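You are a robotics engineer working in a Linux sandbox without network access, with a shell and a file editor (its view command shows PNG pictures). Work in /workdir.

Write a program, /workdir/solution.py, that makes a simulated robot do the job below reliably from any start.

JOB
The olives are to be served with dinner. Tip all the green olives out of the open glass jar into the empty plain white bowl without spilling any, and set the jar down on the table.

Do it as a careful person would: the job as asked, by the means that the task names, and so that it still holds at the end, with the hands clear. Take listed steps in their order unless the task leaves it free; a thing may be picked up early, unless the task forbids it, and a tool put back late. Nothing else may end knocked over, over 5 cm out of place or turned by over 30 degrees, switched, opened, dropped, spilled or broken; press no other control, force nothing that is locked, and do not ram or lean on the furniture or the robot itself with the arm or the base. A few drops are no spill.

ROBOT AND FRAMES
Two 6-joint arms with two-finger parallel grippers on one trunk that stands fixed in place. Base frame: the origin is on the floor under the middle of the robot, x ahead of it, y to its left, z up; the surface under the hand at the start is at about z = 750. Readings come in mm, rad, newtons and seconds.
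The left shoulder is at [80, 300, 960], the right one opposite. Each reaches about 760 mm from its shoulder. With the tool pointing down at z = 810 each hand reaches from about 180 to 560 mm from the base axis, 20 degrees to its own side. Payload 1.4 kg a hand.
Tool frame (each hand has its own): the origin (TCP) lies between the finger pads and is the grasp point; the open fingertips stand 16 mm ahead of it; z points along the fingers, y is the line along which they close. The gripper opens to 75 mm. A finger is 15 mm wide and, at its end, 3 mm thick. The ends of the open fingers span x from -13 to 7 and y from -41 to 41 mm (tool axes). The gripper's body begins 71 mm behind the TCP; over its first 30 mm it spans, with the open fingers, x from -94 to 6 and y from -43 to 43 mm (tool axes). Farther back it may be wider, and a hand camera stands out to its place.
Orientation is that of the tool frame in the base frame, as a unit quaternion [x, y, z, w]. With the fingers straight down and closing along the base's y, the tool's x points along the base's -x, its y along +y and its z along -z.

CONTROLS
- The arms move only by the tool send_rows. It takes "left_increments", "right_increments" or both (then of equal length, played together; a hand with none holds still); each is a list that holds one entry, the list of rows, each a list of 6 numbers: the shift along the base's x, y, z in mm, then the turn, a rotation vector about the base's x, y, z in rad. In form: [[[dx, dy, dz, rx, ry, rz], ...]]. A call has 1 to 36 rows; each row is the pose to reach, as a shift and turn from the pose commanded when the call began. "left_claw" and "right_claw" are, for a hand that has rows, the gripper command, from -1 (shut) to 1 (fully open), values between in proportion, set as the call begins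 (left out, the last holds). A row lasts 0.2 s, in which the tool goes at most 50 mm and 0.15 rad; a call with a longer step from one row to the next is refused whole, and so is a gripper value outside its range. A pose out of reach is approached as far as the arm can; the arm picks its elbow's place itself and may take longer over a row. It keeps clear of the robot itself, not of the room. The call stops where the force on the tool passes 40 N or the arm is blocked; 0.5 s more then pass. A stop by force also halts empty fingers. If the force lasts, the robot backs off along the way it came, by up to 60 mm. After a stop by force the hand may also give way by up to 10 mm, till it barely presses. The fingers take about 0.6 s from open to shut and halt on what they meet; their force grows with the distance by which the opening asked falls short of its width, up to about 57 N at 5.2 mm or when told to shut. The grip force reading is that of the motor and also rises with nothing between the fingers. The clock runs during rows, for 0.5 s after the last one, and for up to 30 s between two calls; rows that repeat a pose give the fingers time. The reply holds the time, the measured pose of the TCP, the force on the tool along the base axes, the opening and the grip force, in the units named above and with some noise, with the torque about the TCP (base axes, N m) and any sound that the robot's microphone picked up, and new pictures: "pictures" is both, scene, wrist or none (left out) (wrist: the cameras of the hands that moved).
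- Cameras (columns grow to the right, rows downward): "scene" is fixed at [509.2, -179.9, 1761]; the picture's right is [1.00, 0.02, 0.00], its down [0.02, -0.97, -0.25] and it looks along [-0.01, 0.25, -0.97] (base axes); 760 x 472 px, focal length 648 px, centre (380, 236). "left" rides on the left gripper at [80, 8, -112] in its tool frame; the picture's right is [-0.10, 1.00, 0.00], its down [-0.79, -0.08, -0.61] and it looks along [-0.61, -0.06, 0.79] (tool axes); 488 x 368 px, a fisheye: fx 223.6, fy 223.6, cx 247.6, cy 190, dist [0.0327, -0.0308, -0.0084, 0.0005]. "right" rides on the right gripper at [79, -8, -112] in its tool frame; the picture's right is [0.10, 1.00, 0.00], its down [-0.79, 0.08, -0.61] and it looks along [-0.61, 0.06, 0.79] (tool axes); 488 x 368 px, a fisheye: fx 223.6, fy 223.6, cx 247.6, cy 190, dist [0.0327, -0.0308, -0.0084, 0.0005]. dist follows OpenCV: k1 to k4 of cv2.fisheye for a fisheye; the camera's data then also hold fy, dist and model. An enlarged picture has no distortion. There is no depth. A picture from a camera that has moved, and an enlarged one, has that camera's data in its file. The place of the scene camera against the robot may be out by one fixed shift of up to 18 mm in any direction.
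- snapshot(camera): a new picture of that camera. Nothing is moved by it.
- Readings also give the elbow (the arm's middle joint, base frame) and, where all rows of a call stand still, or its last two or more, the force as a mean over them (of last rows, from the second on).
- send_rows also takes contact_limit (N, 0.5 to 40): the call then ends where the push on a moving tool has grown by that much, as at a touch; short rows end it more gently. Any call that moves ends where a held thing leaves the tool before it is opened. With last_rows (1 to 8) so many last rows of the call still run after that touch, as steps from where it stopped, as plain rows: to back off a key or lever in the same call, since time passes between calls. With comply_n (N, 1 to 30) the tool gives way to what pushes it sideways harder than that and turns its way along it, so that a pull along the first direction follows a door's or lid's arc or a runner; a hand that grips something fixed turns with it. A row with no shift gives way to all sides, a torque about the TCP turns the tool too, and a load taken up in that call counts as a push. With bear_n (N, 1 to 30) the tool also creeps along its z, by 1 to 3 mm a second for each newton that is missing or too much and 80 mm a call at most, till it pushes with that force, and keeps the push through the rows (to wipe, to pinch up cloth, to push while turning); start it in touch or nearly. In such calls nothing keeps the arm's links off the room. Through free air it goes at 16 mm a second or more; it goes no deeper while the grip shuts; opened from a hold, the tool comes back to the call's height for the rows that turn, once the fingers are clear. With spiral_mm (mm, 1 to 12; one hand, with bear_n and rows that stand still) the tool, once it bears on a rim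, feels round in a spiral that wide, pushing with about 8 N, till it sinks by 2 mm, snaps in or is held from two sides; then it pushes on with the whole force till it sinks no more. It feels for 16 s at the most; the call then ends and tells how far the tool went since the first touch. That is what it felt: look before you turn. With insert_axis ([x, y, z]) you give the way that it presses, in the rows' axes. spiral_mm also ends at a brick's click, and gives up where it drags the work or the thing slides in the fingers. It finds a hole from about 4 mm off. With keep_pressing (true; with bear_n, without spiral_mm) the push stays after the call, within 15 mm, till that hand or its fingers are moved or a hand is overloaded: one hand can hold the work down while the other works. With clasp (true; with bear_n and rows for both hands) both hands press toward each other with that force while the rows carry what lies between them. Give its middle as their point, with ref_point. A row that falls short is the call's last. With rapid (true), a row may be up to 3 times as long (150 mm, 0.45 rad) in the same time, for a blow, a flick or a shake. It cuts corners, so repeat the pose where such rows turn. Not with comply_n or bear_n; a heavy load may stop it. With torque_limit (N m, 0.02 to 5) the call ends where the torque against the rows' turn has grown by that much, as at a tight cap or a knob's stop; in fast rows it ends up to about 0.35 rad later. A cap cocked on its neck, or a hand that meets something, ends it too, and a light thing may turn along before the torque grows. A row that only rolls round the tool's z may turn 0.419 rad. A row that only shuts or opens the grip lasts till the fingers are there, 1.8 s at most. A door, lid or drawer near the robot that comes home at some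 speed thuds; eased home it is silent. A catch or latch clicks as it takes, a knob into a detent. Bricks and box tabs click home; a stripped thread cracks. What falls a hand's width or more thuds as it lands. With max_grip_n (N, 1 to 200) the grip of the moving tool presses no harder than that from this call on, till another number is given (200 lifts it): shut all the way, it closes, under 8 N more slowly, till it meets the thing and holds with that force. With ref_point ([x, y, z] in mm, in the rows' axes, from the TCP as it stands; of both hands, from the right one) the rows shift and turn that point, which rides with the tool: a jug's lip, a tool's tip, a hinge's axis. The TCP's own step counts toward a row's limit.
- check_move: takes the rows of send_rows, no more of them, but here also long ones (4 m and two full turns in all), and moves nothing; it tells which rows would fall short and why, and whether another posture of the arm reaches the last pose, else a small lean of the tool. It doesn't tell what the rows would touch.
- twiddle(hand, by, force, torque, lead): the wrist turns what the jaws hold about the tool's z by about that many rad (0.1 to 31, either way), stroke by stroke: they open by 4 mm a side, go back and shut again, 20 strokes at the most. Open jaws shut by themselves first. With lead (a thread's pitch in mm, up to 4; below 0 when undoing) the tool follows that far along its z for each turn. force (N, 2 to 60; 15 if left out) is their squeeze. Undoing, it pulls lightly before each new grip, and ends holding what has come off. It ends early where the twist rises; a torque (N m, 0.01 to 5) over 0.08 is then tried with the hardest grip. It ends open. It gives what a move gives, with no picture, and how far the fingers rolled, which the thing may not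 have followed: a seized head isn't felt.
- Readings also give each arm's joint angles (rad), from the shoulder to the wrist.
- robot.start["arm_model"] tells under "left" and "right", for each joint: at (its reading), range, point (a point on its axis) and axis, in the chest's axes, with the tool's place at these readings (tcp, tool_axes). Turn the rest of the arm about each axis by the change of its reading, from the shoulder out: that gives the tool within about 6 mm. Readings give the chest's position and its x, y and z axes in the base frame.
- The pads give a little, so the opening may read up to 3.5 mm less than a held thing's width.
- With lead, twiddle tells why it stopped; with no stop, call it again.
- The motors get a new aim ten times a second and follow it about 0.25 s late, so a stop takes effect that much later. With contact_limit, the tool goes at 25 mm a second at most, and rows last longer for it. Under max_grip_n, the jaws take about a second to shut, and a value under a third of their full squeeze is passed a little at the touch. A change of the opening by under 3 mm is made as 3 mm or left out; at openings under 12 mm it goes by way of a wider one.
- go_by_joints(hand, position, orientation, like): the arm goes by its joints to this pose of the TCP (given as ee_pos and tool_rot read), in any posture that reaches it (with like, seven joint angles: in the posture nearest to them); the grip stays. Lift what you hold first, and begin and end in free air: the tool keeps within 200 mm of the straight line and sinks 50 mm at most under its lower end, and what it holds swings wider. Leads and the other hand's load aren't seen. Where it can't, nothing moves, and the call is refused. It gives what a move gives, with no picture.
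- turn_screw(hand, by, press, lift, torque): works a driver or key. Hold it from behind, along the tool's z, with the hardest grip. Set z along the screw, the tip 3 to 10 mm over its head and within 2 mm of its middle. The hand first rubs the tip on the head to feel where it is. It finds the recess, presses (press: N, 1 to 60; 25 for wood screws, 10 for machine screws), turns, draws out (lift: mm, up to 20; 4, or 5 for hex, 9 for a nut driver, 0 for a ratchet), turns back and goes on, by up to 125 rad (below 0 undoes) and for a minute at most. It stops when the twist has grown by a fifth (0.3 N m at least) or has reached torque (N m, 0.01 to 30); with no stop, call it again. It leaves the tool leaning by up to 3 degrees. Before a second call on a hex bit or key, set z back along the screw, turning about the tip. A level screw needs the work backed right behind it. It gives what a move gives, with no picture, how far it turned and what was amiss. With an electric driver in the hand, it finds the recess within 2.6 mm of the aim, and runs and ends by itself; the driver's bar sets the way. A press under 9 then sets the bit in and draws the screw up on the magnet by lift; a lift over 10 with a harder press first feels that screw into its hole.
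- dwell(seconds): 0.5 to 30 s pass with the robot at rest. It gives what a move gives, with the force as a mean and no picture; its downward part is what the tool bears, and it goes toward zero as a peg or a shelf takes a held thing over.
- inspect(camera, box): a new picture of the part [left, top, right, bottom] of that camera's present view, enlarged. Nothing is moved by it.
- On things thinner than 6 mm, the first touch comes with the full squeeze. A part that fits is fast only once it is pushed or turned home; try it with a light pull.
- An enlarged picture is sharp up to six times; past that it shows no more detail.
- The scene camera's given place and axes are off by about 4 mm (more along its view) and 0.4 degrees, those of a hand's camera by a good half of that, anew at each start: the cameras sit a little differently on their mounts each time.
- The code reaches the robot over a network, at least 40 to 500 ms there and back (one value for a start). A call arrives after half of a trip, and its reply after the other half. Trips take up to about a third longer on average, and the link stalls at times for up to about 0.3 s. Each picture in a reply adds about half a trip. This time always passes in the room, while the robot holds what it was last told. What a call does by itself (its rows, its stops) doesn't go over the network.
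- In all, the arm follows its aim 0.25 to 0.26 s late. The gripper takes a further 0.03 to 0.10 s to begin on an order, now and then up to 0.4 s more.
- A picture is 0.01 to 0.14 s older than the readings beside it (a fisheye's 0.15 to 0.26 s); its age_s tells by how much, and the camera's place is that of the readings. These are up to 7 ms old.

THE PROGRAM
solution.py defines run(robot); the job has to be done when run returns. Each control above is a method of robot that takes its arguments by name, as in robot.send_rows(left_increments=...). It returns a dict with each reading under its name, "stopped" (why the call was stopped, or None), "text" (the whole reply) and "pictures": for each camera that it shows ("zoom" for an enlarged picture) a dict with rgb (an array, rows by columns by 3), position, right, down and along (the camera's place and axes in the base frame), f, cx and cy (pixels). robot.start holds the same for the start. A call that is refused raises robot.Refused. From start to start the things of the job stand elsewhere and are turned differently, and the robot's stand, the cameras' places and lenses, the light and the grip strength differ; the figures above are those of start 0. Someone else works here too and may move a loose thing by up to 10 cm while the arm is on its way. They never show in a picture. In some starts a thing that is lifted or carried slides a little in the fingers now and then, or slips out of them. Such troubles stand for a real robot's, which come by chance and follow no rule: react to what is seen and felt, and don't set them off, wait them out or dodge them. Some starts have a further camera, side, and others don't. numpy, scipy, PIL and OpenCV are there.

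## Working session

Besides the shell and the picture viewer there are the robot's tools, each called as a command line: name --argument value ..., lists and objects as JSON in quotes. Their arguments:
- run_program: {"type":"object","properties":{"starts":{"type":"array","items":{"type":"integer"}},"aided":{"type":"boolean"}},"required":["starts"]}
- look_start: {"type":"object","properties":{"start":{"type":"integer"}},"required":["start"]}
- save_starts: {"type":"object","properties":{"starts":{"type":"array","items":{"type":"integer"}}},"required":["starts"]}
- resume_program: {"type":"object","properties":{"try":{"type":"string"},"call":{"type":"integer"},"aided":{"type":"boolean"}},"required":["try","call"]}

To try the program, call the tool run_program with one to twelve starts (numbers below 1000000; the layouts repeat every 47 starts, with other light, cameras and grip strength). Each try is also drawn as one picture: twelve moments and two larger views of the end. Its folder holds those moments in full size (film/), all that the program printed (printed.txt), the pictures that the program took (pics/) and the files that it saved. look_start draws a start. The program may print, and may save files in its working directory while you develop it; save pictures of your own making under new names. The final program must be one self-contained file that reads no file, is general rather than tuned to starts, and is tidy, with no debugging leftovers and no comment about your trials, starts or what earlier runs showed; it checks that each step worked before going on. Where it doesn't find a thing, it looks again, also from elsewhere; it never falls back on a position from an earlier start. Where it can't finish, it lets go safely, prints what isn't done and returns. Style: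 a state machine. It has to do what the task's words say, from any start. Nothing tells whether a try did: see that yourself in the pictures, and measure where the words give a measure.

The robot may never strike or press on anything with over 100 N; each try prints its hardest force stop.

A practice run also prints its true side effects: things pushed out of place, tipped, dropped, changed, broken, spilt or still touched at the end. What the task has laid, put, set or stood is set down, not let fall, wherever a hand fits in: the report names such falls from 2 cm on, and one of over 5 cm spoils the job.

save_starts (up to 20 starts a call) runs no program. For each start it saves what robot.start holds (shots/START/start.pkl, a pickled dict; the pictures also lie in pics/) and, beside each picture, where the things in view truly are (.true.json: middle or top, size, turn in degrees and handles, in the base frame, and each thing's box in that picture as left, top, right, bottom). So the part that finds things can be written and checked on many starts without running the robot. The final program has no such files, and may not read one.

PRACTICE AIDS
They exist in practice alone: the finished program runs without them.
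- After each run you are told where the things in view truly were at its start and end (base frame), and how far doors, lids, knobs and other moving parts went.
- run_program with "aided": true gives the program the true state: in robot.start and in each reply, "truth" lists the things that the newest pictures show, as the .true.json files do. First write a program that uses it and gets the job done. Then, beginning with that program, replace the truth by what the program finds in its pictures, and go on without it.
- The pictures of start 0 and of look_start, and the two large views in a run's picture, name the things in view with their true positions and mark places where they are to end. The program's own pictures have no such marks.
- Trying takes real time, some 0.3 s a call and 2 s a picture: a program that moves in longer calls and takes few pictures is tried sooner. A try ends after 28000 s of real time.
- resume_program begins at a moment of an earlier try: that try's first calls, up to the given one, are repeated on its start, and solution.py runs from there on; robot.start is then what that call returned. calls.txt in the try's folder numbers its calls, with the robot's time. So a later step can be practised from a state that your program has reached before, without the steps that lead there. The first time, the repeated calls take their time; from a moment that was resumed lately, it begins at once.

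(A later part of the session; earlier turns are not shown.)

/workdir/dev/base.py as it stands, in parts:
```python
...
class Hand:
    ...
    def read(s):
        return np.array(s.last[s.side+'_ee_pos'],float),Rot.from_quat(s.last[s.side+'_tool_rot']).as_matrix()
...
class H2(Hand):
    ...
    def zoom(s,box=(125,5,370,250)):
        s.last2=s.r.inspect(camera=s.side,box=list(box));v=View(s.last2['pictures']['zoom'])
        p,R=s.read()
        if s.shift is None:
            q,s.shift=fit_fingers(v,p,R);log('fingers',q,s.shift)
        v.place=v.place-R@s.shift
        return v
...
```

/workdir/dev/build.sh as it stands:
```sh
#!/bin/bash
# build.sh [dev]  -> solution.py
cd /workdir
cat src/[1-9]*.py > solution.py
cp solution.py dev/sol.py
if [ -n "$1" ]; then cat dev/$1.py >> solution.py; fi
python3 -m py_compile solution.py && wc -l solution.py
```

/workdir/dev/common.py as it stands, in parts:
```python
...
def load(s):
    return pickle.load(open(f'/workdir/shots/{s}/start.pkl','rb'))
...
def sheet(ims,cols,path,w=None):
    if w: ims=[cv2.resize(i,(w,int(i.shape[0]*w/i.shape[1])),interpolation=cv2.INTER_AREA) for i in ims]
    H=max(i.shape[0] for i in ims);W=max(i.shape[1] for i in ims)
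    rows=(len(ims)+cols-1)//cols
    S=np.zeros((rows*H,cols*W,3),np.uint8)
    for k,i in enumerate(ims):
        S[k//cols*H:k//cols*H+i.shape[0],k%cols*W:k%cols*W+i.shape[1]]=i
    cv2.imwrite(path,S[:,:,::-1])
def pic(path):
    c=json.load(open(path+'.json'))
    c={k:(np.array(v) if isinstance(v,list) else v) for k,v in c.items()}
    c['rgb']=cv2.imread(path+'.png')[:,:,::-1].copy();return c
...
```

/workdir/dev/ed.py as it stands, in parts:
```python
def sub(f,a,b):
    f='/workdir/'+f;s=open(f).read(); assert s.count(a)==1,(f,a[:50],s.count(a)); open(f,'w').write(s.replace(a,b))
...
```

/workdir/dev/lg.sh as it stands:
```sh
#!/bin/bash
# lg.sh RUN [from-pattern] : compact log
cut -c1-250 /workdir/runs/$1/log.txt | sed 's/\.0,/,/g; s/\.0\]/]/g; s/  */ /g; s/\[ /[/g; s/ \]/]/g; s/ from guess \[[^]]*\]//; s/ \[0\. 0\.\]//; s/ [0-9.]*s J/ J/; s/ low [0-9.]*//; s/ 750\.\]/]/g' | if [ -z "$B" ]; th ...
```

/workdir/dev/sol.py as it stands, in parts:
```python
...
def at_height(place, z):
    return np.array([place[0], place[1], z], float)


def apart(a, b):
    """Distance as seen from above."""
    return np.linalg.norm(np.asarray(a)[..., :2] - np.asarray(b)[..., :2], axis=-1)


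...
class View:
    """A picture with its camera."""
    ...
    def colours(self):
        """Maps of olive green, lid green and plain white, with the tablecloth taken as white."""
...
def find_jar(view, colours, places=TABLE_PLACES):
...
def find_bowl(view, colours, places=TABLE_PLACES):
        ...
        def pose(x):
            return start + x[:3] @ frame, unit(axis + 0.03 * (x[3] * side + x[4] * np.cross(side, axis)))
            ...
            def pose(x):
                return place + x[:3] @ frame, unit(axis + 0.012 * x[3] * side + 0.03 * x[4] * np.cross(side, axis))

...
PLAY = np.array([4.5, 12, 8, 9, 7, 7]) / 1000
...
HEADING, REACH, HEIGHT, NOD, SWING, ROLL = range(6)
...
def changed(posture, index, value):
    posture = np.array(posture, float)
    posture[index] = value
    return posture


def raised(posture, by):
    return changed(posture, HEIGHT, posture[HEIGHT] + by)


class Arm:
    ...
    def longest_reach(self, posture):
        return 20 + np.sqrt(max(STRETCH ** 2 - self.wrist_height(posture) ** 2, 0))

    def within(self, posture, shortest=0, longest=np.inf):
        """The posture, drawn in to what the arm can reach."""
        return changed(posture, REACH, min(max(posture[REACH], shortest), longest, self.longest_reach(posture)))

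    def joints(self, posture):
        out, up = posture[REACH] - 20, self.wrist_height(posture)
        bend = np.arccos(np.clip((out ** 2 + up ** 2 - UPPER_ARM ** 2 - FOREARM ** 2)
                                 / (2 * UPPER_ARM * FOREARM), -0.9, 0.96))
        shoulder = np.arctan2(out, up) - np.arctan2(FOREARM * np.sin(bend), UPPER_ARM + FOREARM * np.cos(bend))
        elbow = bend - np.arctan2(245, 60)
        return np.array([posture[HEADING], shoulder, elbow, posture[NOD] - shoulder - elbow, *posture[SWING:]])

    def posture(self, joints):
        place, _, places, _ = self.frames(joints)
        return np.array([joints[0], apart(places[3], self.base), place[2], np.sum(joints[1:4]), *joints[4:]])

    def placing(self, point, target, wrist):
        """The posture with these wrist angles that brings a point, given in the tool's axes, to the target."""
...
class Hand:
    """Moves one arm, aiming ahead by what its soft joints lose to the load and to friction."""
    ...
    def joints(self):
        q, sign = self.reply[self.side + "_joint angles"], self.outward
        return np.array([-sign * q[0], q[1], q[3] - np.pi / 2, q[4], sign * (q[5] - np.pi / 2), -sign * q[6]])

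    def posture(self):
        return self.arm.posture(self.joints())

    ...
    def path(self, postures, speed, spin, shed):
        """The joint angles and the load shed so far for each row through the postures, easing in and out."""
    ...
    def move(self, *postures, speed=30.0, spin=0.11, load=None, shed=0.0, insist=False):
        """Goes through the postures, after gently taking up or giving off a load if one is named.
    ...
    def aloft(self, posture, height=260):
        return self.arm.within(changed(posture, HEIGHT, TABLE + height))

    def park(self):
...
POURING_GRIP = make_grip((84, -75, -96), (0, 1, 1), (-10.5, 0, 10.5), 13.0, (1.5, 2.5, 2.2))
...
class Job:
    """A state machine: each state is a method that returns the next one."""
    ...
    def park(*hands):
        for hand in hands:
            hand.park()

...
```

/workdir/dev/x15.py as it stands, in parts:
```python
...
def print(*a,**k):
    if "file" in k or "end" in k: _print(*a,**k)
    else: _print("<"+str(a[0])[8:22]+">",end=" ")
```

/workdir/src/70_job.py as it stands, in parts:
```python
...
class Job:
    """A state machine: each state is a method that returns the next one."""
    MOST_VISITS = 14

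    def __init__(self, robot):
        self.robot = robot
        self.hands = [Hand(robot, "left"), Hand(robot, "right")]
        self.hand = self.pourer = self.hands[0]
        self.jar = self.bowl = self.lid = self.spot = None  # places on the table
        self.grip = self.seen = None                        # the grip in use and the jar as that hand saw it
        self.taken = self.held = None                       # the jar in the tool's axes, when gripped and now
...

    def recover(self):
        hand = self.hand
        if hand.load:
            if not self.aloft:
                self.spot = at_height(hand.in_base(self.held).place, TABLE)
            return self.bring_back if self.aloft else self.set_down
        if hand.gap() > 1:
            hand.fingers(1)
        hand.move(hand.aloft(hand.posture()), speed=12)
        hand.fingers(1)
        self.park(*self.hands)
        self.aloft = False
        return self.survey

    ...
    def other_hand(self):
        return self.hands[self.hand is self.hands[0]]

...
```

```bash
cd /workdir && dev/build.sh; dev/lg.sh 059_start1025 '== sight_bowl' | grep -v find_ | cut -c1-190 | head -150
```

```text
1229 solution.py
== sight_bowl #31 right jar [440. 62.] bowl [502. -114.] lid [562. 236.] 
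 #32 fingers -1 0.0 42.1 [340.8 -496.3 1008.9] J[426, 74, 816] tilt 0
 #33 move t 70.3 n 29 [426.4 -96.1 986.] err [-0.5 0.7 -1.2] wr [21.2 -80. -83.1] sag 0.015 W 0.0 gap 0.0 J[426, 74, 816] tilt 0
 #34 fit_bowl q 0.66 [479.2 -84.1 823.5] [-2.1 -3.2] J[426, 74, 816] tilt 0
 #35 fingers 1 75.0 0.1 [425.3 -97.1 985.9] J[426, 74, 816] tilt 0
== approach #35 right jar [440. 62.] bowl [502. -114.] lid [562. 236.] [84. -75. -96.]
 #36 move t 79.0 n 20 [354.4 85.8 943.8] err [-1.2 1. -0.] wr [84.3 -75.1 -95.8] sag 0.019 W 0.0 gap 75.0 J[426, 74, 816] tilt 0
 #37 fit_mouth q 0.70 [408.9 86.7 890.3] [-1.3 -3.9] off [-40.3 -14.9 57.3] lean [1. 0.2 3.8] J[426, 74, 816] tilt 0
 #37 fit_mouth q 0.71 [408.6 86.7 890.6] [-1. -4.3] off [-40. -14.9 56.9] lean [1.1 -0.2 4.1] J[426, 74, 816] tilt 0
== descend #39 right jar [440. 62.] bowl [502. -114.] lid [562. 236.] 
 #40 move t 86.6 n 10 [401.4 87.8 923.2] err [-0.3 -1.7 0.6] wr [84.1 -74.5 -91.9] sag 0.012 W 0.0 gap 75.0 J[426, 74, 816] tilt 0
 #41 fit_mouth q 0.71 [412.5 83.3 887.2] [-3.3 -3.9] off [-33.5 2.8 14.] lean [0.2 2.2 0.6] J[426, 74, 816] tilt 0
 #41 fit_mouth q 0.71 [412.6 83.3 887.1] [-3.3 -3.9] off [-33.5 2.7 14.] lean [0.2 2.2 0.7] J[426, 74, 816] tilt 0
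 #42 move t 91.9 n 7 [406.4 86.5 897.2] err [0.7 0.4 1.4] wr [84.5 -76.7 -89.6] sag 0.008 W 0.0 gap 75.0 J[426, 74, 816] tilt 0
 #43 fit_mouth q 0.71 [412.1 80.7 886.2] [-3.1 -3.2] off [-10.7 4.3 2.6] lean [-0.5 -0.1 -1.7] J[426, 74, 816] tilt 0
 #43 fit_mouth q 0.71 [412.1 80.6 886.1] [-3.1 -3.2] off [-10.7 4.3 2.6] lean [-0.5 -0. -1.7] J[426, 74, 816] tilt 0
 #44 move t 97.0 n 6 [406. 82.8 885.] err [0.8 -0.7 -0.7] wr [84.4 -76.8 -91.6] sag 0.016 W 0.0 gap 75.0 J[426, 74, 816] tilt 0
== grasp #44 right jar [440. 62.] bowl [502. -114.] lid [562. 236.] 
 #45 fit_mouth q 0.74 [411.2 80.2 887.] [-1.8 -2.9] off [1.3 0.3 -2.] lean [-0.1 -1.2 -0.5] J[426, 74, 816] tilt 0
 #45 fit_mouth q 0.74 [411.1 80.3 887.1] [-1.7 -2.9] off [1.4 0.2 -2.1] lean [-0.2 -1.3 -0.6] J[426, 74, 816] tilt 0
 #46 fingers -1 65.0 55.1 [405.7 82.6 885.3] J[427, 75, 817] tilt 0
== seat #46 right jar [440. 62.] bowl [502. -114.] lid [562. 236.] 
 #47 move t 106.5 n 15 [404. 85.3 885.7] err [-1.7 2.7 0.4] wr [84.1 -78.2 -92.1] sag 0.009 W 0.0 gap 63.0 J[432, 74, 817] tilt 1
 #48 fingers 1 75.0 0.0 [403.9 85.3 885.5] J[432, 73, 816] tilt 0
 #49 fit_mouth q 0.72 [415.8 79.7 888.1] [-1.2 -3.7] off [3.2 0.6 5.2] lean [-0. -3.4 -0.1] J[432, 73, 816] tilt 0
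 #49 fit_mouth q 0.72 [415.7 79.7 888.2] [-1.1 -3.7] off [3.3 0.5 5.1] lean [-0. -3.5 -0.1] J[432, 73, 816] tilt 0
== grasp #49 right jar [440. 62.] bowl [502. -114.] lid [562. 236.] 
 #50 fit_mouth q 0.73 [415.9 79.8 888.2] [-1.2 -3.7] off [3.3 0.5 5.2] lean [-0. -3.5 -0.1] J[432, 73, 816] tilt 0
 #50 fit_mouth q 0.73 [415.8 79.8 888.2] [-1.2 -3.8] off [3.3 0.5 5.1] lean [-0. -3.5 -0.] J[432, 73, 816] tilt 0
 #51 move t 116.5 n 5 [409.2 82.6 887.8] err [0.3 -0. -0.3] wr [84.8 -74.7 -92.5] sag 0.022 W 0.0 gap 75.0 J[432, 73, 816] tilt 0
 #52 fit_mouth q 0.73 [418.2 79.9 887.9] [-2.3 -2.8] off [0.4 -0.9 1.9] lean [0.2 1.4 0.7] J[432, 73, 816] tilt 0
 #52 fit_mouth q 0.73 [418.3 79.8 887.8] [-2.4 -2.9] off [0.4 -0.9 2.] lean [0.2 1.4 0.7] J[432, 73, 816] tilt 0
 #53 fingers -1 63.0 54.6 [409.6 82.6 888.7] J[433, 73, 817] tilt 0
== lift #53 right jar [440. 62.] bowl [502. -114.] lid [562. 236.] 
 #54 fit_mouth q 0.65 [417.9 80.3 888.9] [-1.8 -2.6] off [0.3 -1. 1.1] lean [-0.1 1. -0.4] J[433, 73, 817] tilt 0
 #57 move t 127.2 n 12 [409.2 82.1 910.4] err [-0.3 -1.3 0.5] wr [84.2 -75.3 -92.8] sag 0.119 W 6.4 gap 63.0 J[434, 74, 837] tilt 1
 #60 fit_slide q 0.64 [417.5 79.7 910.4] [-2.3 -2.1] SLIDE 0.2 J[434, 74, 837] tilt 1
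== pour #60 right jar [440. 62.] bowl [502. -114.] lid [562. 234.] Style(swing=-80, nods=(20, 10), penalty=1) 
 AIM true-mine (out, left, up) [25.8 92.5 -158.8] tilt mine 70 true 0 rim-true [-3.4 18.8 8.2]
 #61 move t 131.0 n 32 [448.3 3.4 1006.7] err [-15.5 89. 120.1] wr [38.7 -80.9 -67.5] sag 0.002 W 0.0 gap 0.0 J[449, 109, 816] tilt 0
== recover #61 right jar [440. 62.] bowl [502. -114.] lid [562. 234.] 
 AIM true-mine (out, left, up) [26. 92.3 -160.1] tilt mine 69 true 0 rim-true [-3.4 18.8 8.2]
 #62 move t 132.8 n 5 [448.1 3.5 1008.6] err [0.2 -0.3 -1.4] wr [39.5 -81. -67.3] sag 0.023 W 0.0 gap 0.0 J[449, 109, 816] tilt 0
 #63 fingers 1 75.0 0.1 [447.8 3.4 1008.3] J[449, 109, 816] tilt 0
 AIM true-mine (out, left, up) [-340.6 553.7 -152.9] tilt mine 72 true 0 rim-true [-18.6 -4.5 8.2]
 #64 move t 142.1 n 30 [341.3 -497.8 1007.5] err [6.2 -5. -2.5] wr [88.3 -0. -0.2] sag 0.020 W 0.0 gap 75.0 J[449, 109, 816] tilt 0
== survey #65 right jar [440. 62.] bowl [502. -114.] lid [562. 234.] 
== plan #68 right jar [464. 96.] bowl [502. -114.] lid [562. 236.] 
== approach #68 left jar [464. 96.] bowl [502. -114.] lid [562. 236.] [30. 0. 0.]
 #69 move t 149.9 n 21 [397.6 127.8 930.1] err [-2. -0.7 -1.5] wr [30.2 -0.2 -0.5] sag 0.009 W 0.0 gap 75.0 J[449, 109, 816] tilt 0
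 #70 fit_jar q 0.57 [449.4 102.8 891.7] [0.5 2.6] off [11.1 1.4 82.] lean [1. -0.9 -1.7] J[449, 109, 816] tilt 0
== descend #72 left jar [464. 96.] bowl [502. -114.] lid [548. 250.] 
 #73 move t 156.0 n 11 [458.6 100.6 912.9] err [2.3 1.7 1.6] wr [28.8 0.3 -2.8] sag 0.011 W 0.0 gap 75.0 J[449, 109, 816] tilt 0
 #74 fit_jar q 0.46 [449.1 106.1 889.9] [-0.1 2.3] off [32.2 1.9 14.6] lean [-0.1 0.1 0.2] J[449, 109, 816] tilt 0
 #75 move t 159.9 n 7 [456. 103.5 885.4] err [-0.3 1.2 -1.2] wr [29.1 -0.1 -2.3] sag 0.013 W 0.0 gap 75.0 J[449, 109, 816] tilt 0
 #76 fit_jar q 0.45 [450.9 106.7 889.4] [0.9 2.2] off [6.3 0.6 5.9] lean [0.2 0.9 -0.3] J[449, 109, 816] tilt 0
 #77 move t 163.2 n 5 [458.5 104.7 877.1] err [0.7 1.8 0.2] wr [29.6 -0.1 -2.9] sag 0.007 W 0.0 gap 75.0 J[449, 109, 816] tilt 0
== grasp #77 left jar [464. 96.] bowl [502. -114.] lid [548. 250.] 
 #78 fit_jar q 0.47 [446.4 108.4 889.] [-1.5 3.2] off [2.7 -2.2 -3.8] lean [-0.1 -2.4 0.3] J[449, 109, 816] tilt 0
 #79 move t 166.4 n 5 [455.4 102.2 874.4] err [0.1 -1.3 -0.7] wr [30.4 -0.6 -3.] sag 0.013 W 0.0 gap 75.0 J[449, 109, 816] tilt 0
 #80 fit_jar q 0.46 [448.7 105. 890.] [0.2 2.4] off [-2.9 -1. -1.2] lean [-0.3 -1.1 0.5] J[449, 109, 816] tilt 0
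 #81 move t 169.9 n 5 [456.7 99.7 876.8] err [0.6 -0.4 0.5] wr [29.6 -0.8 -3.] sag 0.013 W 0.0 gap 75.0 J[449, 109, 816] tilt 0
 #82 fit_jar q 0.46 [445.1 106.2 889.1] [-1.4 3.] off [2.7 0.3 -4.6] lean [-0.4 -2.3 0.7] J[449, 109, 816] tilt 0
 #83 move t 173.2 n 5 [456.1 100.8 875.5] err [1.1 0.2 0.6] wr [30.2 -1.4 -3.] sag 0.015 W 0.0 gap 75.0 J[449, 109, 816] tilt 0
 #84 fit_jar q 0.44 [447.1 106.3 890.1] [-4.1 2.4] off [-0.5 0.2 -3.5] lean [-1.5 -4.9 2.5] J[449, 109, 816] tilt 0
 #85 fingers -1 66.5 54.9 [458.2 100.9 877.7] J[449, 107, 817] tilt 0
== grip_higher #85 left jar [464. 96.] bowl [502. -114.] lid [548. 250.] 
 #86 fingers 1 75.0 0.0 [458.2 100.8 877.6] J[449, 107, 816] tilt 0
== grasp #86 left jar [464. 96.] bowl [502. -114.] lid [548. 250.] 
 #87 fit_jar q 0.46 [445.5 107.1 888.9] [-1.5 3.1] off [1.8 -0.5 -6.1] lean [-0.6 -2.3 1.] J[449, 107, 816] tilt 0
 #88 move t 181.9 n 5 [453.2 104.4 880.9] err [0.3 1.2 1.5] wr [26.9 0. -2.2] sag 0.009 W 0.0 gap 75.0 J[449, 107, 816] tilt 0
 #89 fit_jar q 0.42 [444.9 104. 891.3] [-4.5 3.1] off [-1.1 -4.2 0.6] lean [-0.6 -2.3 1.] J[449, 107, 816] tilt 0
 #90 move t 185.1 n 5 [451.4 99.4 882.5] err [-0.6 -0.2 0.2] wr [26.5 -0.6 -2.1] sag 0.011 W 0.0 gap 75.0 J[449, 107, 816] tilt 0
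 #91 fit_jar q 0.46 [444.5 105. 889.7] [-1.9 3.2] off [2.1 1.7 0.7] lean [-0.1 0.4 0.1] J[449, 107, 816] tilt 0
 #92 move t 188.4 n 5 [452.2 102.6 881.8] err [1.1 1.5 0.7] wr [26.8 -0.1 -2.] sag 0.009 W 0.0 gap 75.0 J[449, 107, 816] tilt 0
 #93 fit_jar q 0.47 [444.9 106.9 889.5] [-1.9 3.2] off [1.6 0.5 0.8] lean [0.2 0.1 -0.3] J[449, 107, 816] tilt 0
 #94 fingers -1 63.2 54.8 [453. 102.1 884.3] J[448, 107, 817] tilt 0
== fetch #94 left jar [464. 96.] bowl [502. -114.] lid [548. 250.] 
 #97 move t 196.6 n 14 [436.3 75.7 905.2] err [0.1 1.3 1.3] wr [25.8 0.1 -2.] sag 0.146 W 6.3 gap 63.0 J[431, 83, 835] tilt 0
== set_down #97 left jar [448. 68.] bowl [502. -114.] lid [548. 250.] 
 #98 move t 199.4 n 10 [439. 71.7 886.] err [2.8 -2.7 10.1] wr [24.3 -0.5 -1.8] sag 0.114 W 4.8 gap 63.0 J[435, 78, 817] tilt 0
 #99 move t 202.0 n 9 [438.4 71.8 884.9] err [-0.7 0.4 -1.5] wr [24.4 -0.5 -1.8] sag 0.008 W 0.0 gap 63.0 J[435, 78, 817] tilt 0
== let_go #99 left jar [448. 68.] bowl [502. -114.] lid [548. 250.] 
 #100 fingers 1 75.0 0.1 [438.2 70.9 884.8] J[435, 78, 816] tilt 0
 #101 move t 207.7 n 10 [438.4 73.5 929.9] err [0.7 2.7 -0.] wr [24.3 -0.4 -1.8] sag 0.008 W 0.0 gap 75.0 J[435, 78, 816] tilt 0
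== withdraw #101 left jar [448. 68.] bowl [502. -114.] lid [548. 250.] 
 #102 move t 213.1 n 23 [336.9 496.8 1009.6] err [1.8 4.2 -0.4] wr [88.9 0.6 0.4] sag 0.013 W 0.0 gap 75.0 J[435, 78, 816] tilt 0
== survey #102 left jar [448. 68.] bowl [502. -114.] lid [548. 250.] 
== plan #105 left jar [450. 66.] bowl [500. -114.] lid [562. 236.] 
== sight_bowl #105 right jar [450. 66.] bowl [500. -114.] lid [562. 236.] 
 #106 fingers -1 0.0 39.3 [341. -497.5 1008.7] J[435, 78, 816] tilt 0
 #107 move t 223.8 n 29 [424.1 -96.4 985.8] err [-0.7 0.7 -1.4] wr [22.3 -79.8 -82.1] sag 0.014 W 0.0 gap 0.0 J[435, 78, 816] tilt 0
 #108 fit_bowl q 0.66 [479.5 -84.1 823.5] [-2.1 -3.4] J[435, 78, 816] tilt 0
 #109 fingers 1 75.0 0.1 [423.6 -96.7 985.] J[435, 78, 816] tilt 0
== approach #109 right jar [450. 66.] bowl [500. -114.] lid [562. 236.] [84. -75. -96.]
 #110 move t 232.5 n 20 [364.8 90.6 943.9] err [-1.2 0.3 0.1] wr [84. -75. -96.4] sag 0.014 W 0.0 gap 75.0 J[435, 78, 816] tilt 0
 #111 fit_mouth q 0.70 [418. 90.2 889.9] [-1.6 -3.9] off [-41. -14.5 56.2] lean [1.1 0.5 4.2] J[435, 78, 816] tilt 0
 #111 fit_mouth q 0.71 [417.8 90.2 890.2] [-1.6 -4.3] off [-40.8 -14.4 56.] lean [1.2 0.3 4.5] J[435, 78, 816] tilt 0
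== descend #113 right jar [450. 66.] bowl [500. -114.] lid [562. 236.] 
 #114 move t 240.2 n 10 [411.3 92.4 921.8] err [0.4 -0.7 -0.3] wr [84.5 -74.8 -91.1] sag 0.007 W 0.0 gap 75.0 J[435, 78, 816] tilt 0
 #115 fit_mouth q 0.72 [421.2 86.5 887.1] [-3.5 -3.8] off [-32.3 4.4 12.9] lean [0.1 2.1 0.4] J[435, 78, 816] tilt 0
 #115 fit_mouth q 0.72 [421.2 86.5 887.] [-3.5 -3.7] off [-32.4 4.3 13.] lean [0.1 2.1 0.3] J[435, 78, 816] tilt 0
 #116 move t 245.9 n 7 [414.4 88.1 893.7] err [-0. -1.3 -2.] wr [84.2 -76.4 -91.5] sag 0.019 W 0.0 gap 75.0 J[435, 78, 816] tilt 0
 #117 fit_mouth q 0.73 [420.4 84.5 887.] [-2.3 -2.8] off [-6.9 1.5 1.1] lean [-0.2 -0.3 -0.9] J[435, 78, 816] tilt 0
 #117 fit_mouth q 0.73 [420.3 84.5 887.] [-2.2 -2.8] off [-6.8 1.6 1.1] lean [-0.2 -0.4 -0.9] J[435, 78, 816] tilt 0
 #118 move t 250.9 n 5 [412.4 86.7 883.9] err [-1.1 -0.6 -2.9] wr [84.6 -76.1 -92.2] sag 0.017 W 0.0 gap 75.0 J[435, 78, 816] tilt 0
== grasp #118 right jar [450. 66.] bowl [500. -114.] lid [562. 236.] 
 #119 fit_mouth q 0.73 [419.3 85. 888.1] [-1. -2.3] off [3.7 -1.3 -1.3] lean [-0.2 -1.1 -0.6] J[435, 78, 816] tilt 0
 #119 fit_mouth q 0.73 [419.3 84.9 888.1] [-1.1 -2.4] off [3.6 -1.3 -1.3] lean [-0.1 -1. -0.5] J[435, 78, 816] tilt 0
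 #120 move t 256.0 n 5 [411.8 87.3 885.] err [-0.7 -0.2 -2.9] wr [84.9 -76.8 -91.6] sag 0.017 W 0.0 gap 75.0 J[435, 78, 816] tilt 0
 #121 fit_mouth q 0.74 [418.2 85.3 888.4] [-1. -2.6] off [2.7 -0.8 -1.4] lean [-0.2 -1.9 -0.7] J[435, 78, 816] tilt 0
 #121 fit_mouth q 0.74 [418.2 85.3 888.4] [-1. -2.6] off [2.7 -0.8 -1.4] lean [-0.2 -1.9 -0.7] J[435, 78, 816] tilt 0
 #122 move t 260.8 n 5 [409.5 86.5 882.2] err [-1.7 -1.4 -5.7] wr [84.4 -78. -92.7] sag 0.013 W 0.0 gap 75.0 J[435, 78, 816] tilt 0
 #123 fit_mouth q 0.70 [417.7 85.5 887.9] [-1.5 -3.1] off [5. -2.5 -0.5] lean [0.1 -2.8 0.5] J[435, 78, 816] tilt 0
 #123 fit_mouth q 0.70 [417.7 85.5 887.9] [-1.5 -3.1] off [5.1 -2.5 -0.6] lean [0.1 -2.7 0.5] J[435, 78, 816] tilt 0
 #124 move t 265.2 n 5 [410. 88.6 887.8] err [-0.8 0.3 0.] wr [84.4 -75.4 -92.6] sag 0.025 W 0.0 gap 75.0 J[435, 78, 816] tilt 0
 #125 fit_mouth q 0.73 [418.9 86.2 888.8] [-1.6 -2.6] off [1.1 -1.2 1.5] lean [0. 0.1 0.] J[435, 78, 816] tilt 0
 #125 fit_mouth q 0.73 [418.8 86.2 888.9] [-1.5 -2.6] off [1.2 -1.2 1.4] lean [0. 0.1 0.] J[435, 78, 816] tilt 0
 #126 fingers -1 63.0 55.6 [409.9 88.2 888.5] J[437, 75, 817] tilt 2
== lift #126 right jar [450. 66.] bowl [500. -114.] lid [562. 236.] 
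 #127 fit_mouth q 0.65 [422.4 84.1 890.4] [-0.2 -3.] off [3.1 -1.1 5.1] lean [-0.2 -0.8 -0.6] J[437, 75, 817] tilt 2
 #130 move t 276.3 n 12 [412.4 92.7 948.3] err [2. 3. 38.4] wr [78.2 -80.2 -94.8] sag 0.001 W 0.0 gap 0.0 J[435, 75, 816] tilt 0
== recover #130 right jar [450. 66.] bowl [500. -114.] lid [562. 234.] 
 #131 move t 279.1 n 10 [413.1 91.9 1008.2] err [0.3 -0.4 -1.8] wr [80.2 -80.2 -93.6] sag 0.025 W 0.0 gap 0.0 J[435, 75, 816] tilt 0
 #132 fingers 1 75.0 0.0 [412.7 91.5 1011.9] J[435, 75, 816] tilt 0
 #133 move t 289.5 n 36 [341.6 -497.4 1008.8] err [6.5 -4.6 -1.2] wr [88.1 0.4 -0.1] sag 0.021 W 0.0 gap 75.0 J[435, 75, 816] tilt 0
== survey #134 right jar [450. 66.] bowl [500. -114.] lid [562. 234.] 
== plan #137 right jar [448. 64.] bowl [502. -114.] lid [562. 236.] 
== sight_bowl #137 right jar [448. 64.] bowl [502. -114.] lid [562. 236.] 
 #138 fingers -1 0.0 42.2 [340.1 -496.6 1007.9] J[435, 75, 816] tilt 0
 #139 move t 301.2 n 29 [425.5 -95.9 986.] err [-1.4 0.9 -1.2] wr [22.2 -80. -82.5] sag 0.010 W 0.0 gap 0.0 J[435, 75, 816] tilt 0
 #140 fit_bowl q 0.66 [479.4 -84.2 822.9] [-2.4 -3.5] J[435, 75, 816] tilt 0
 #141 fingers 1 75.0 0.1 [425.2 -96.9 983.7] J[435, 75, 816] tilt 0
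== approach #141 right jar [448. 64.] bowl [502. -114.] lid [562. 236.] [84. -75. -96.]
 #142 move t 309.9 n 20 [362.6 88.9 944.5] err [-1.3 0.8 0.7] wr [84.3 -75.2 -95.6] sag 0.021 W 0.0 gap 75.0 J[435, 75, 816] tilt 0
 #143 fit_mouth q 0.74 [418.3 87.4 889.1] [-1.5 -3.4] off [-42. -13.8 59.1] lean [0.9 0.3 3.4] J[435, 75, 816] tilt 0
 #143 fit_mouth q 0.75 [418.1 87.4 889.3] [-1.6 -3.6] off [-41.8 -13.7 58.9] lean [1. 0.3 3.6] J[435, 75, 816] tilt 0
== descend #145 right jar [448. 64.] bowl [502. -114.] lid [562. 236.] 
 #146 move t 317.7 n 10 [411.6 89.5 922.3] err [0.3 -0.8 1.1] wr [84.2 -75. -91.8] sag 0.013 W 0.0 gap 75.0 J[435, 75, 816] tilt 0
 #147 fit_mouth q 0.73 [421.4 83.6 886.9] [-3.5 -3.5] off [-33.1 4.3 12.8] lean [0.1 1.9 0.4] J[435, 75, 816] tilt 0
 #147 fit_mouth q 0.74 [421.4 83.6 886.9] [-3.6 -3.5] off [-33.2 4.3 12.9] lean [0.1 2. 0.4] J[435, 75, 816] tilt 0
 #148 move t 323.2 n 7 [414.8 85.5 892.1] err [0.2 -1. -3.4] wr [83.5 -76.7 -91.4] sag 0.016 W 0.0 gap 75.0 J[435, 75, 816] tilt 0
 #149 move t 325.0 n 5 [413.7 86.1 893.8] err [-0.9 -0.4 -1.7] wr [84.5 -77. -91.2] sag 0.014 W 0.0 gap 75.0 J[435, 75, 816] tilt 0
 #150 fit_mouth q 0.73 [419.5 82.3 887.1] [-2.3 -2.8] off [-7. 1.7 1.] lean [-0.2 -0.9 -0.9] J[435, 75, 816] tilt 0
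 #150 fit_mouth q 0.73 [419.5 82.3 887.] [-2.3 -2.8] off [-7. 1.8 1.] lean [-0.2 -0.8 -0.9] J[435, 75, 816] tilt 0
 #151 move t 329.9 n 5 [412.4 85.8 888.7] err [-0.2 0.7 1.9] wr [84. -76.2 -92.3] sag 0.010 W 0.0 gap 75.0 J[435, 75, 816] tilt 0
== grasp #151 right jar [448. 64.] bowl [502. -114.] lid [562. 236.] 
 #152 fit_mouth q 0.72 [418.6 83.6 888.1] [-1.7 -2.5] off [-1.1 -0.3 -0.6] lean [-0.2 -0.6 -0.7] J[435, 75, 816] tilt 0
 #152 fit_mouth q 0.72 [418.5 83.6 888.2] [-1.6 -2.6] off [-1. -0.3 -0.7] lean [-0.2 -0.7 -0.7] J[435, 75, 816] tilt 0
 #153 fingers -1 63.2 54.2 [412. 85.7 889.] J[435, 76, 817] tilt 0
```

```bash
cd /workdir && dev/lg.sh 059_start1021 '== grasp' | grep -v find_ | cut -c1-190 | head -24
```

```text
== grasp #22 left jar [754. 102.] bowl [486. -180.] lid [552. 252.] 
 #23 fit_jar q 0.40 [726.9 87.1 913.7] [-8.6 2.3] off [-3.3 0.8 -3.8] lean [-0. -1.7 0.1] J[742, 97, 816] tilt 0
 #24 move t 37.2 n 5 [739.1 84.2 904.3] err [0.7 0.4 1.5] wr [7. 0.4 0.5] sag 0.030 W 0.0 gap 75.0 J[742, 97, 816] tilt 0
 #25 fit_jar q 0.42 [730.1 88.9 914.8] [-6.1 3.4] off [-0.7 1.8 -2.1] lean [0.5 1.1 -1.8] J[742, 97, 816] tilt 0
 #26 fingers -1 62.5 52.7 [740. 85.1 907.6] J[742, 96, 817] tilt 1
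== fetch #26 left jar [754. 102.] bowl [486. -180.] lid [552. 252.] 
 #29 move t 46.9 n 26 [482.7 -19.9 905.4] err [-5.7 3. -21.] wr [10.6 -0.3 1.8] sag 0.187 W 6.5 gap 62.3 J[487, 0, 818] tilt 2
== recover #29 left jar [754. 102.] bowl [486. -180.] lid [552. 250.] 
== set_down #29 left jar [754. 102.] bowl [486. -180.] lid [552. 250.] 
 #30 move t 49.4 n 10 [482. -20.8 906.4] err [-1.4 -0.5 8.] wr [4.5 0. 2.4] sag 0.145 W 5.6 gap 62.3 J[489, -3, 818] tilt 3
 #31 move t 52.0 n 10 [483.6 -23.3 903.4] err [1.1 -2.9 -3.5] wr [4.7 -0.2 2.] sag 0.015 W 0.0 gap 62.3 J[491, -4, 818] tilt 4
 #32 move t 53.6 n 5 [483.7 -23.4 903.4] err [0.2 -0.3 0.] wr [4.7 -0.2 2.] sag 0.012 W 0.0 gap 62.3 J[491, -4, 818] tilt 4
== let_go #32 left jar [754. 102.] bowl [486. -180.] lid [552. 250.] 
 #33 fingers 1 75.0 0.1 [483.8 -24. 906.1] J[491, 0, 816] tilt 0
 #34 move t 58.0 n 10 [481.7 -17.7 915.4] err [-2.4 6. -35.7] wr [3. -0.6 2.1] sag 0.012 W 0.0 gap 75.0 J[491, 0, 816] tilt 0
== withdraw #34 left jar [754. 102.] bowl [486. -180.] lid [552. 250.] 
 #35 move t 64.2 n 28 [331.2 502.2 970.4] err [-4.1 9.2 -39.6] wr [88.5 -0.2 1.] sag 0.021 W 0.0 gap 75.0 J[491, 0, 816] tilt 0
== survey #36 left jar [754. 102.] bowl [486. -180.] lid [552. 250.] 
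== plan #39 left jar [496. 0.] bowl [486. -180.] lid [550. 252.] 
== sight_bowl #39 right jar [496. 0.] bowl [486. -180.] lid [550. 252.] 
 #40 fingers -1 0.0 38.4 [335.8 -493.1 1010.2] J[491, 0, 816] tilt 0
 #41 move t 74.1 n 28 [412. -157.7 985.7] err [-0.4 -0.4 -1.5] wr [18.6 -80.3 -86.] sag 0.010 W 0.0 gap 0.0 J[491, 0, 816] tilt 0
 #42 fit_bowl q 0.66 [483.9 -181. 815.6] [0.9 0.3] J[491, 0, 816] tilt 0
 #43 fingers 1 75.0 0.0 [411.3 -157.4 985.2] J[491, 0, 816] tilt 0
```

```bash
cd /workdir && grep -h -i blocked runs/0[3-5]*/printed.txt | sort | uniq -c | sort -rn | cut -c1-120 | head -20; awk '{print $1,$2,$4}' runs/058_start1025/calls.txt | awk '{c=substr($3,1,2); if(c=="se")c="M"; if(c=="in")c="i"; if(c=="sn")c="s"; if(c=="go")c="G"; printf "%s%s", (NR%50==1? "\n" NR " ":""), c} END{print ""}'; ls runs/058_start1025/pics | wc -l; cat runs/058_start1025/pics/200_zoom.json 2>/dev/null | head -c 600; ls dev/*.py | tr '\n' ' '
```

```text
      2 stopped in row 6 (left hand): the arm was blocked; the commanded pose is now the measured one
      2 Trouble in 'fetch': stopped in row 26 (left hand): the arm was blocked; the commanded pose is now the measured o
      1 stopped in row 7 (left hand): the arm was blocked; the commanded pose is now the measured one
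      1 Trouble in 'fetch': stopped in row 3 (left hand): the arm was blocked; the commanded pose is now the measured on

1 iMGiMGsssMissMiMiMiMiMiMMiMMiMiMssMMMMMMsssMMiMMis
51 sMiMiMiMiMiMiMissMssiMMMMGsssMissMiMiMiMssMMMMMMss
101 sMMiMMissMiMiMiMMMiiMiMiMiMiMiMissMssiMMMMGsssMiss
151 MiMiMiMiMiMMiMssMMMMGsssMissMiMiMiMiMssMMMMMMsssMM
201 iMMissMMMiMiMiMiMMMiMMMiMMMiMMMiMMMiMMMMsssMMiMMis
251 sMMMiMiMiMiMMMiMiMMMiMMMiMMMiMMMMsssMMiMMissMMMiMi
301 MiMMMMMMMMiiMMMiMiMMMiMMMiMMMiMMMiMMMMsssMMiMMissM
351 MMiMMMiMMMiMMMiMMMiMMMiMMMiMMMiMiMMMiMM
336
dev/a.py dev/b.py dev/b1.py dev/b2.py dev/b3.py dev/base.py dev/c.py dev/common.py dev/d.py dev/e.py dev/e1.py dev/ed.py dev/endv.py dev/f.py dev/g.py dev/g2.py dev/g3.py dev/h1.py dev/h2.py dev/h3.py dev/h4.py dev/h5.py dev/kin.py dev/lay.py dev/logw.py dev/ov.py dev/p1.py dev/p2.py dev/p3.py dev/p4.py dev/p5.py dev/p6.py dev/p7.py dev/p8.py dev/q1.py dev/q2.py dev/q3.py dev/q4.py dev/q5.py dev/q6.py dev/r1.py dev/servo.py dev/sh.py dev/sol.py dev/vis.py dev/x1.py dev/x10.py dev/x11.py dev/x12.py dev/x13.py dev/x14.py dev/x15.py dev/x2.py dev/x3.py dev/x4.py dev/x5.py dev/x6.py dev/x7.py dev/x8.py dev/x9.py 
```

save_starts --starts '[1025]'

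```text
shots/1025: start.pkl, pics/000_scene.true.json, pics/000_right.true.json, pics/000_left.true.json, pics/000_side.true.json
```

```bash
cd /workdir && cat > dev/r2.py <<'E'
import sys; sys.path.insert(0,'/workdir/dev')
from common import *
import sol as S
np.set_printoptions(suppress=True,precision=1,linewidth=200)
st=load(1025)
class Rb: start=st
h=S.Hand(Rb(),'right'); p0,R0=h.start_pose; c=st['pictures']['right']
off=(np.array(c['position'])-p0)@R0
fs=sorted(glob.glob('/workdir/runs/058_start1025/pics/*zoom.json'))
print(json.load(open(fs[-1])))
for f in fs[-36:]:
    c=json.load(open(f)); print(f[-14:],np.array(c['position']),np.array(c['along'])*100)
for f in sorted(glob.glob('/workdir/runs/058_start1025/pics/*scene.png'))[-1:]:
    v=S.View(pic(f[:-4])); col=v.colours(); J=S.find_jar(v,col).place; print(J,S.find_bowl(v,col).place)
for foot in (J,np.array([474,69,750.])):
    g=S.POURING_GRIP; p=h.arm.placing(g.jar.place,S.at_height(foot,888),g.wrist); print(p[1],h.arm.longest_reach(p),S.apart(foot,h.arm.base))
ims=[pic(f[:-5])['rgb'] for f in fs[-8:]]
sheet(ims,4,'/workdir/view/a.png',w=420)
E
python3 dev/r2.py
```

```text
{'position': [353.2, 115.0, 995.2], 'right': [-0.3664, -0.9304, 0.0075], 'down': [-0.7536, 0.292, -0.5888], 'along': [0.5457, -0.2214, -0.8081], 'f': 367.8, 'cx': 238.9, 'cy': 279.2, 'age_s': 0.189}
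/278_zoom.json [ 298.  -117.8 1015.3] [ 95.2  16.8 -25.6]
/281_zoom.json [ 285.7  123.5 1046. ] [ 55.8 -21.7 -80.1]
/287_zoom.json [ 325.4  124.3 1018.4] [ 55.8 -23.2 -79.7]
/289_zoom.json [325.8 120.3 998.1] [ 57.6 -21.3 -79. ]
/291_zoom.json [326.8 120.5 987.6] [ 57.  -23.5 -78.7]
/293_zoom.json [325.2 120.9 980. ] [ 57.4 -24.6 -78.1]
/298_zoom.json [327.2 122.  987.8] [ 54.7 -24.7 -80. ]
/300_zoom.json [323.9 121.  983.3] [ 57.4 -22.  -78.9]
/304_zoom.json [324.7 121.6 984.3] [ 55.7 -24.4 -79.4]
/308_zoom.json [325.8 123.5 986.2] [ 55.2 -24.7 -79.6]
/313_zoom.json [325.8 123.8 985.6] [ 55.8 -24.5 -79.3]
/323_zoom.json [ 297.3 -117.8 1015.4] [ 95.2  17.  -25.4]
/326_zoom.json [ 281.6  119.4 1044.1] [ 55.3 -22.5 -80.2]
/332_zoom.json [ 326.   123.5 1021.1] [ 54.7 -22.4 -80.7]
/334_zoom.json [325.3 119.9 997. ] [ 58.  -20.9 -78.7]
/336_zoom.json [328.1 122.4 989.9] [ 56.3 -24.4 -79. ]
/346_zoom.json [330.1 120.7 988.8] [ 56.3 -22.7 -79.5]
/347_zoom.json [330.2 120.6 988.7] [ 56.3 -22.7 -79.5]
/351_zoom.json [352.5 118.  986.2] [ 54.4 -25.8 -79.8]
/353_zoom.json [347.5 117.4 978.5] [ 57.7 -24.6 -77.9]
/357_zoom.json [350.6 122.6 982.4] [ 54.2 -27.8 -79.3]
/362_zoom.json [350.7 122.  985.7] [ 53.8 -27.5 -79.7]
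/366_zoom.json [350.2 123.4 985.1] [ 53.9 -28.9 -79.1]
/370_zoom.json [351.1 122.2 984.6] [ 53.6 -28.4 -79.5]
/381_zoom.json [ 297.5 -117.7 1014.9] [ 95.   16.7 -26.2]
/384_zoom.json [ 308.4  121.1 1045.5] [ 54.7 -24.6 -80. ]
/390_zoom.json [ 351.5  124.6 1016.8] [ 54.  -26.9 -79.8]
/394_zoom.json [347.  123.1 987.4] [ 56.9 -27.5 -77.5]
/398_zoom.json [349.8 119.3 980.2] [ 55.2 -26.6 -79. ]
/402_zoom.json [351.6 120.5 985.4] [ 53.7 -27.4 -79.8]
/407_zoom.json [351.2 122.7 982.8] [ 53.6 -28.4 -79.4]
/411_zoom.json [350.8 121.6 983.6] [ 53.5 -28.  -79.7]
/415_zoom.json [350.7 122.2 983.2] [ 53.7 -28.6 -79.4]
/419_zoom.json [350.2 121.1 982. ] [ 54.  -27.8 -79.4]
/421_zoom.json [351.1 120.5 990.5] [ 54.3 -27.1 -79.5]
/425_zoom.json [353.2 115.  995.2] [ 54.6 -22.1 -80.8]
[468.  60. 750.] [ 502. -114.  750.]
501.2508347525772 524.9973621381519 544.2587803609603
512.3179767201739 524.9973621381519 554.71940654713
```

View /workdir/view/a.png

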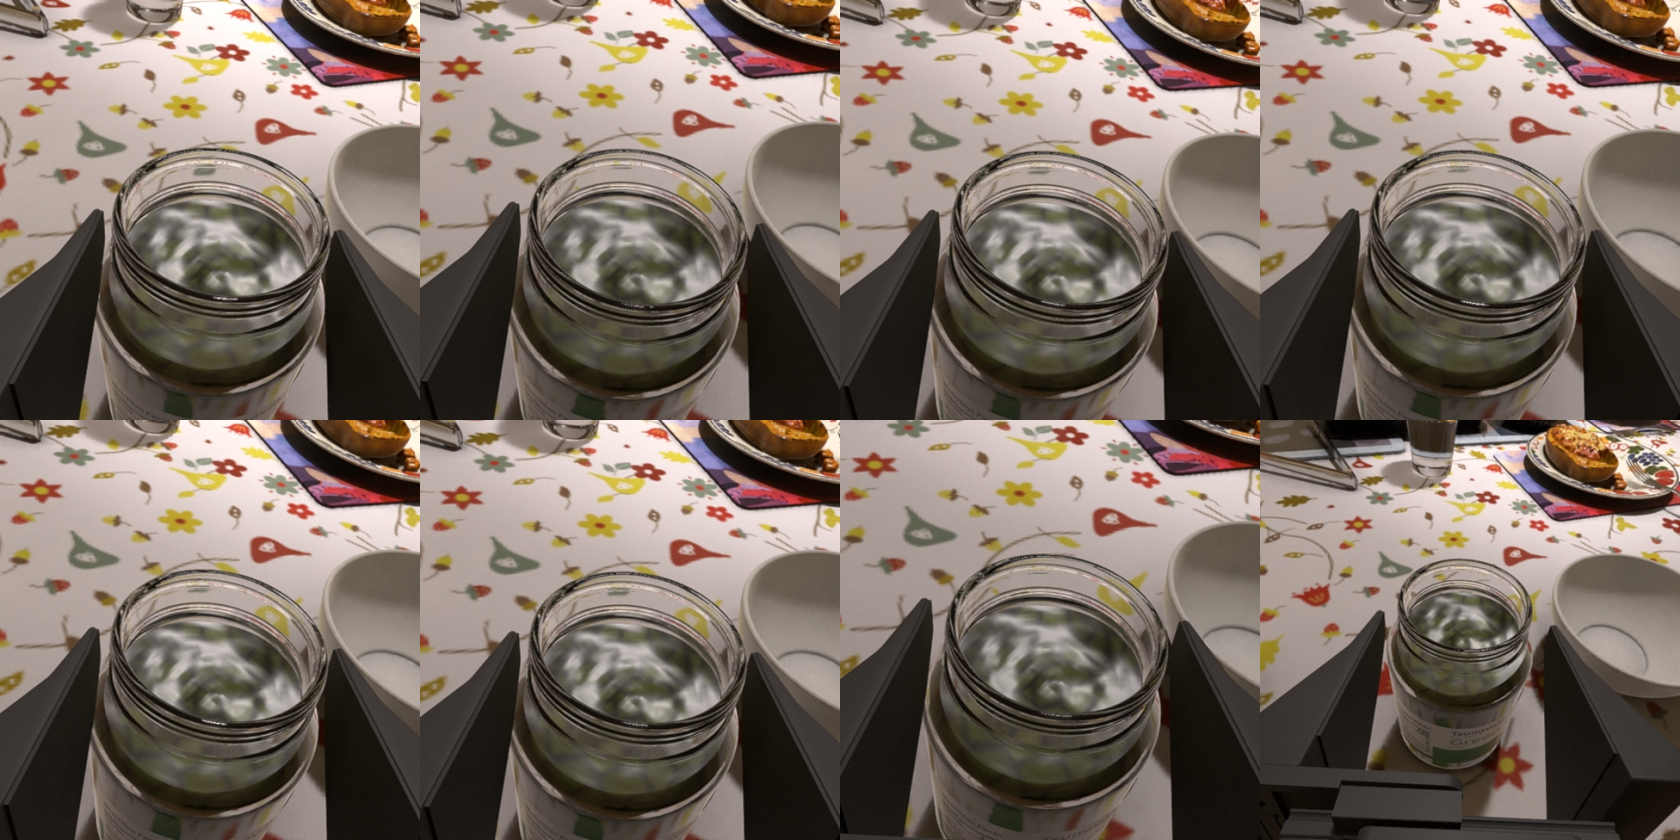

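```bash
cd /workdir && cat > dev/x16.py <<'E'

np.set_printoptions(suppress=True, precision=1, linewidth=200)
def run(robot):
    job = Job(robot); L, R = job.hands
    def probe(tag):
        g = POURING_GRIP
        p = R.arm.placing(g.jar.place, np.array([440, 60, 1010.]), g.wrist)
        out = []
        for q in (raised(changed(p, REACH, p[REACH] - 50), 40), p):
            R.move(R.arm.within(q))
        print(tag, "err", R.pose()[0] - R.arm.pose(p)[0], "slack", (R.aim - R.joints()) / PLAY)
        R.move(R.aloft(R.posture()), R.rest)
    L.park(); R.park()
    probe("first"); probe("again")
    L.aim_known = False; L.park()
    probe("after left G")
    R.aim_known = False; R.park()
    probe("after own G")
    r = robot.send_rows(left_increments=[[[0, 0, 10 * k, 0, 0, 0] for k in range(1, 6)]], contact_limit=0.5)
    print(r["stopped"])
    if not r["stopped"]:
        r = robot.send_rows(left_increments=[[[0, 0, -10 * k, 0, 0, 0] for k in range(1, 6)]], contact_limit=0.5)
        print(r["stopped"])
    probe("after left stop")
    R.aim_known = False; R.park()
    probe("after own G")
E
dev/build.sh x16
```

```text
1255 solution.py
```

run_program --starts '[1025]' --aided true

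```text
start 1025: the program ran to its end; ended at 122 s after 26 calls; force stops 0; side effects: none; picture: runs/061_start1025/film.png
truly, at the start (base frame, mm): jar of green olives middle [744.0, 75.0, 816.0], turned -61.0 degrees; cereal bowl middle [487.0, -99.0, 784.0], turned -3.0 degrees; lid middle [550.0, 250.0, 757.0], turned -90.0 degrees; dinner fork middle [705.0, -383.0, 772.0], turned 19.0 degrees; piece of stuffing middle [763.0, -320.0, 769.0], turned -51.0 degrees; piece of stuffing middle [784.0, -327.0, 768.0], turned -90.0 degrees
truly, at the end (base frame, mm): jar of green olives middle [744.0, 75.0, 816.0], turned -61.0 degrees; cereal bowl middle [487.0, -99.0, 784.0], turned -3.0 degrees; lid middle [550.0, 250.0, 757.0], turned -90.0 degrees; dinner fork middle [705.0, -383.0, 772.0], turned 19.0 degrees
first err [ 0.8 -1.5  0.1] slack [ 0.   1.8 -2.5  1.6 -1.7  0.5]
again err [ 0.9 -1.2 -0.4] slack [-0.3  1.8 -2.5  2.1 -2.   0.9]
after left G err [ 0.7 -0.1 -0.6] slack [-0.4  0.4  0.7 -1.2 -1.7 -0.5]
after own G err [ 1.1 -0.5 -0.8] slack [-0.3  1.4 -2.   1.9 -1.7  1.2]
stopped in row 2 (left hand): the force on the tool changed by as much as was asked; the commanded pose now lies on the row's line, as far along as the tool got
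after left stop err [ 4.7 -4.6 -3.1] slack [  4.1   4.7 -11.3  12.6  -4.   12.2]
after own G err [ 0.9 -1.4 -0.8] slack [-0.3  0.3  1.  -2.3 -1.3 -2.2]
```

```bash
cd /workdir && python3 - <<'E'
import sys; sys.path.insert(0,'dev')
from ed import *
s=open('src/70_job.py').read()
if 'resets the commands' not in s:
    sub('src/70_job.py',"""    def recover(self):
        hand = self.hand
""","""    def recover(self):
        hand = self.hand
        hand.aim_known = self.other_hand().aim_known = False  # a stop resets the commands of both arms
""")
    sub('src/70_job.py',"MOST_VISITS = 14","MOST_VISITS = 24")
E
dev/build.sh; grep -n "resets the commands\|MOST_VISITS =" solution.py
python3 - <<'E'
import re,glob
rows=[]
for f in sorted(glob.glob('/workdir/runs/0[45]*/log.txt')):
    st=None
    for l in open(f):
        if l.startswith('=='): st=l.split()[1]
        m=re.search(r'move t .*?(\[.*?\]) err (\[.*?\]) wr (\[.*?\]) sag ([\d.]+) W ([\d.]+)',l)
        if m: rows.append((float(m[4]),st,f[14:28],m[1],m[2],m[3],m[5]))
rows.sort(reverse=True)
for r in rows[:16]: print(*r)
E
```

```text
1230 solution.py
831:    MOST_VISITS = 24
1160:        hand.aim_known = self.other_hand().aim_known = False  # a stop resets the commands of both arms
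0.312 recover 052_start218/l [ 372.9 -499.8 1018.6] [37.7 -6.9  8.6] [85.1 -7.8 -8.3] 0.0
0.239 recover 052_start218/l [ 365.  -502.8 1015.9] [29.8 -9.9  5.9] [85.7 -5.4 -6.9] 0.0
0.211 lift 047_start1/log [ 693.8 -100.   874.6] [ 0.7 -2.3 -1.9] [  1.8 -58.1 -80.6] 6.9
0.187 fetch 059_start1021/ [482.7 -19.9 905.4] [ -5.7   3.  -21. ] [10.6 -0.3  1.8] 6.5
0.183 fetch 047_start24/lo [489.1 -37.9 886.6] [ 1.  -0.6  0.3] [ 6.7 -0.2 -0.4] 6.5
0.181 fetch 045_start24/lo [488.  -35.5 881.6] [-0.3 -0.1 -2.1] [10.7  0.2  1.4] 6.7
0.18 fetch 049_start132/l [540.9 110.7 904.7] [-0.  -0.3 -0.2] [ 7.1  0.  -0.8] 6.5
0.174 pour 045_start45/lo [771.2 -13.4 899.7] [ 1.6  3.6 25.4] [ -7.4  15.3 -38.5] 5.0
0.173 fetch 049_start118/l [490.3 -39.5 887.7] [ 0.2 -0.9  1.1] [14.7 -0.5  1.2] 6.4
0.172 fetch 049_start44/lo [461.8  -4.7 915.6] [ 1.4 -1.1  0.5] [1.5 0.2 2.2] 6.4
0.168 fetch 059_start1025/ [420.3  74.2 906. ] [-0.1  0.1  0.3] [ 4.9  0.1 -1.4] 6.5
0.167 set_down 049_start121/l [ 488.4 -153.   918.4] [ 1.4  9.6 41.8] [ 76.4 -87.1 -99.4] 1.0
0.167 fetch 045_start38/lo [556.6 107.2 901.9] [2.8 0.1 0.9] [19.8 -0.2 -1.1] 6.4
0.166 fetch 049_start121/l [ 474.6 -196.3  954. ] [ -7.9  10.6 -24.1] [33.6  0.2  7.8] 6.5
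0.163 fetch 054_start241/l [514.8 -17.7 902. ] [ 1.  -0.8  1. ] [23.1 -0.2 -0. ] 6.4
0.162 shake_out 045_start45/lo [769.8 -16.9 886.2] [0.4 0.4 2.8] [ -5.3  14.7 -19.8] 4.9
```

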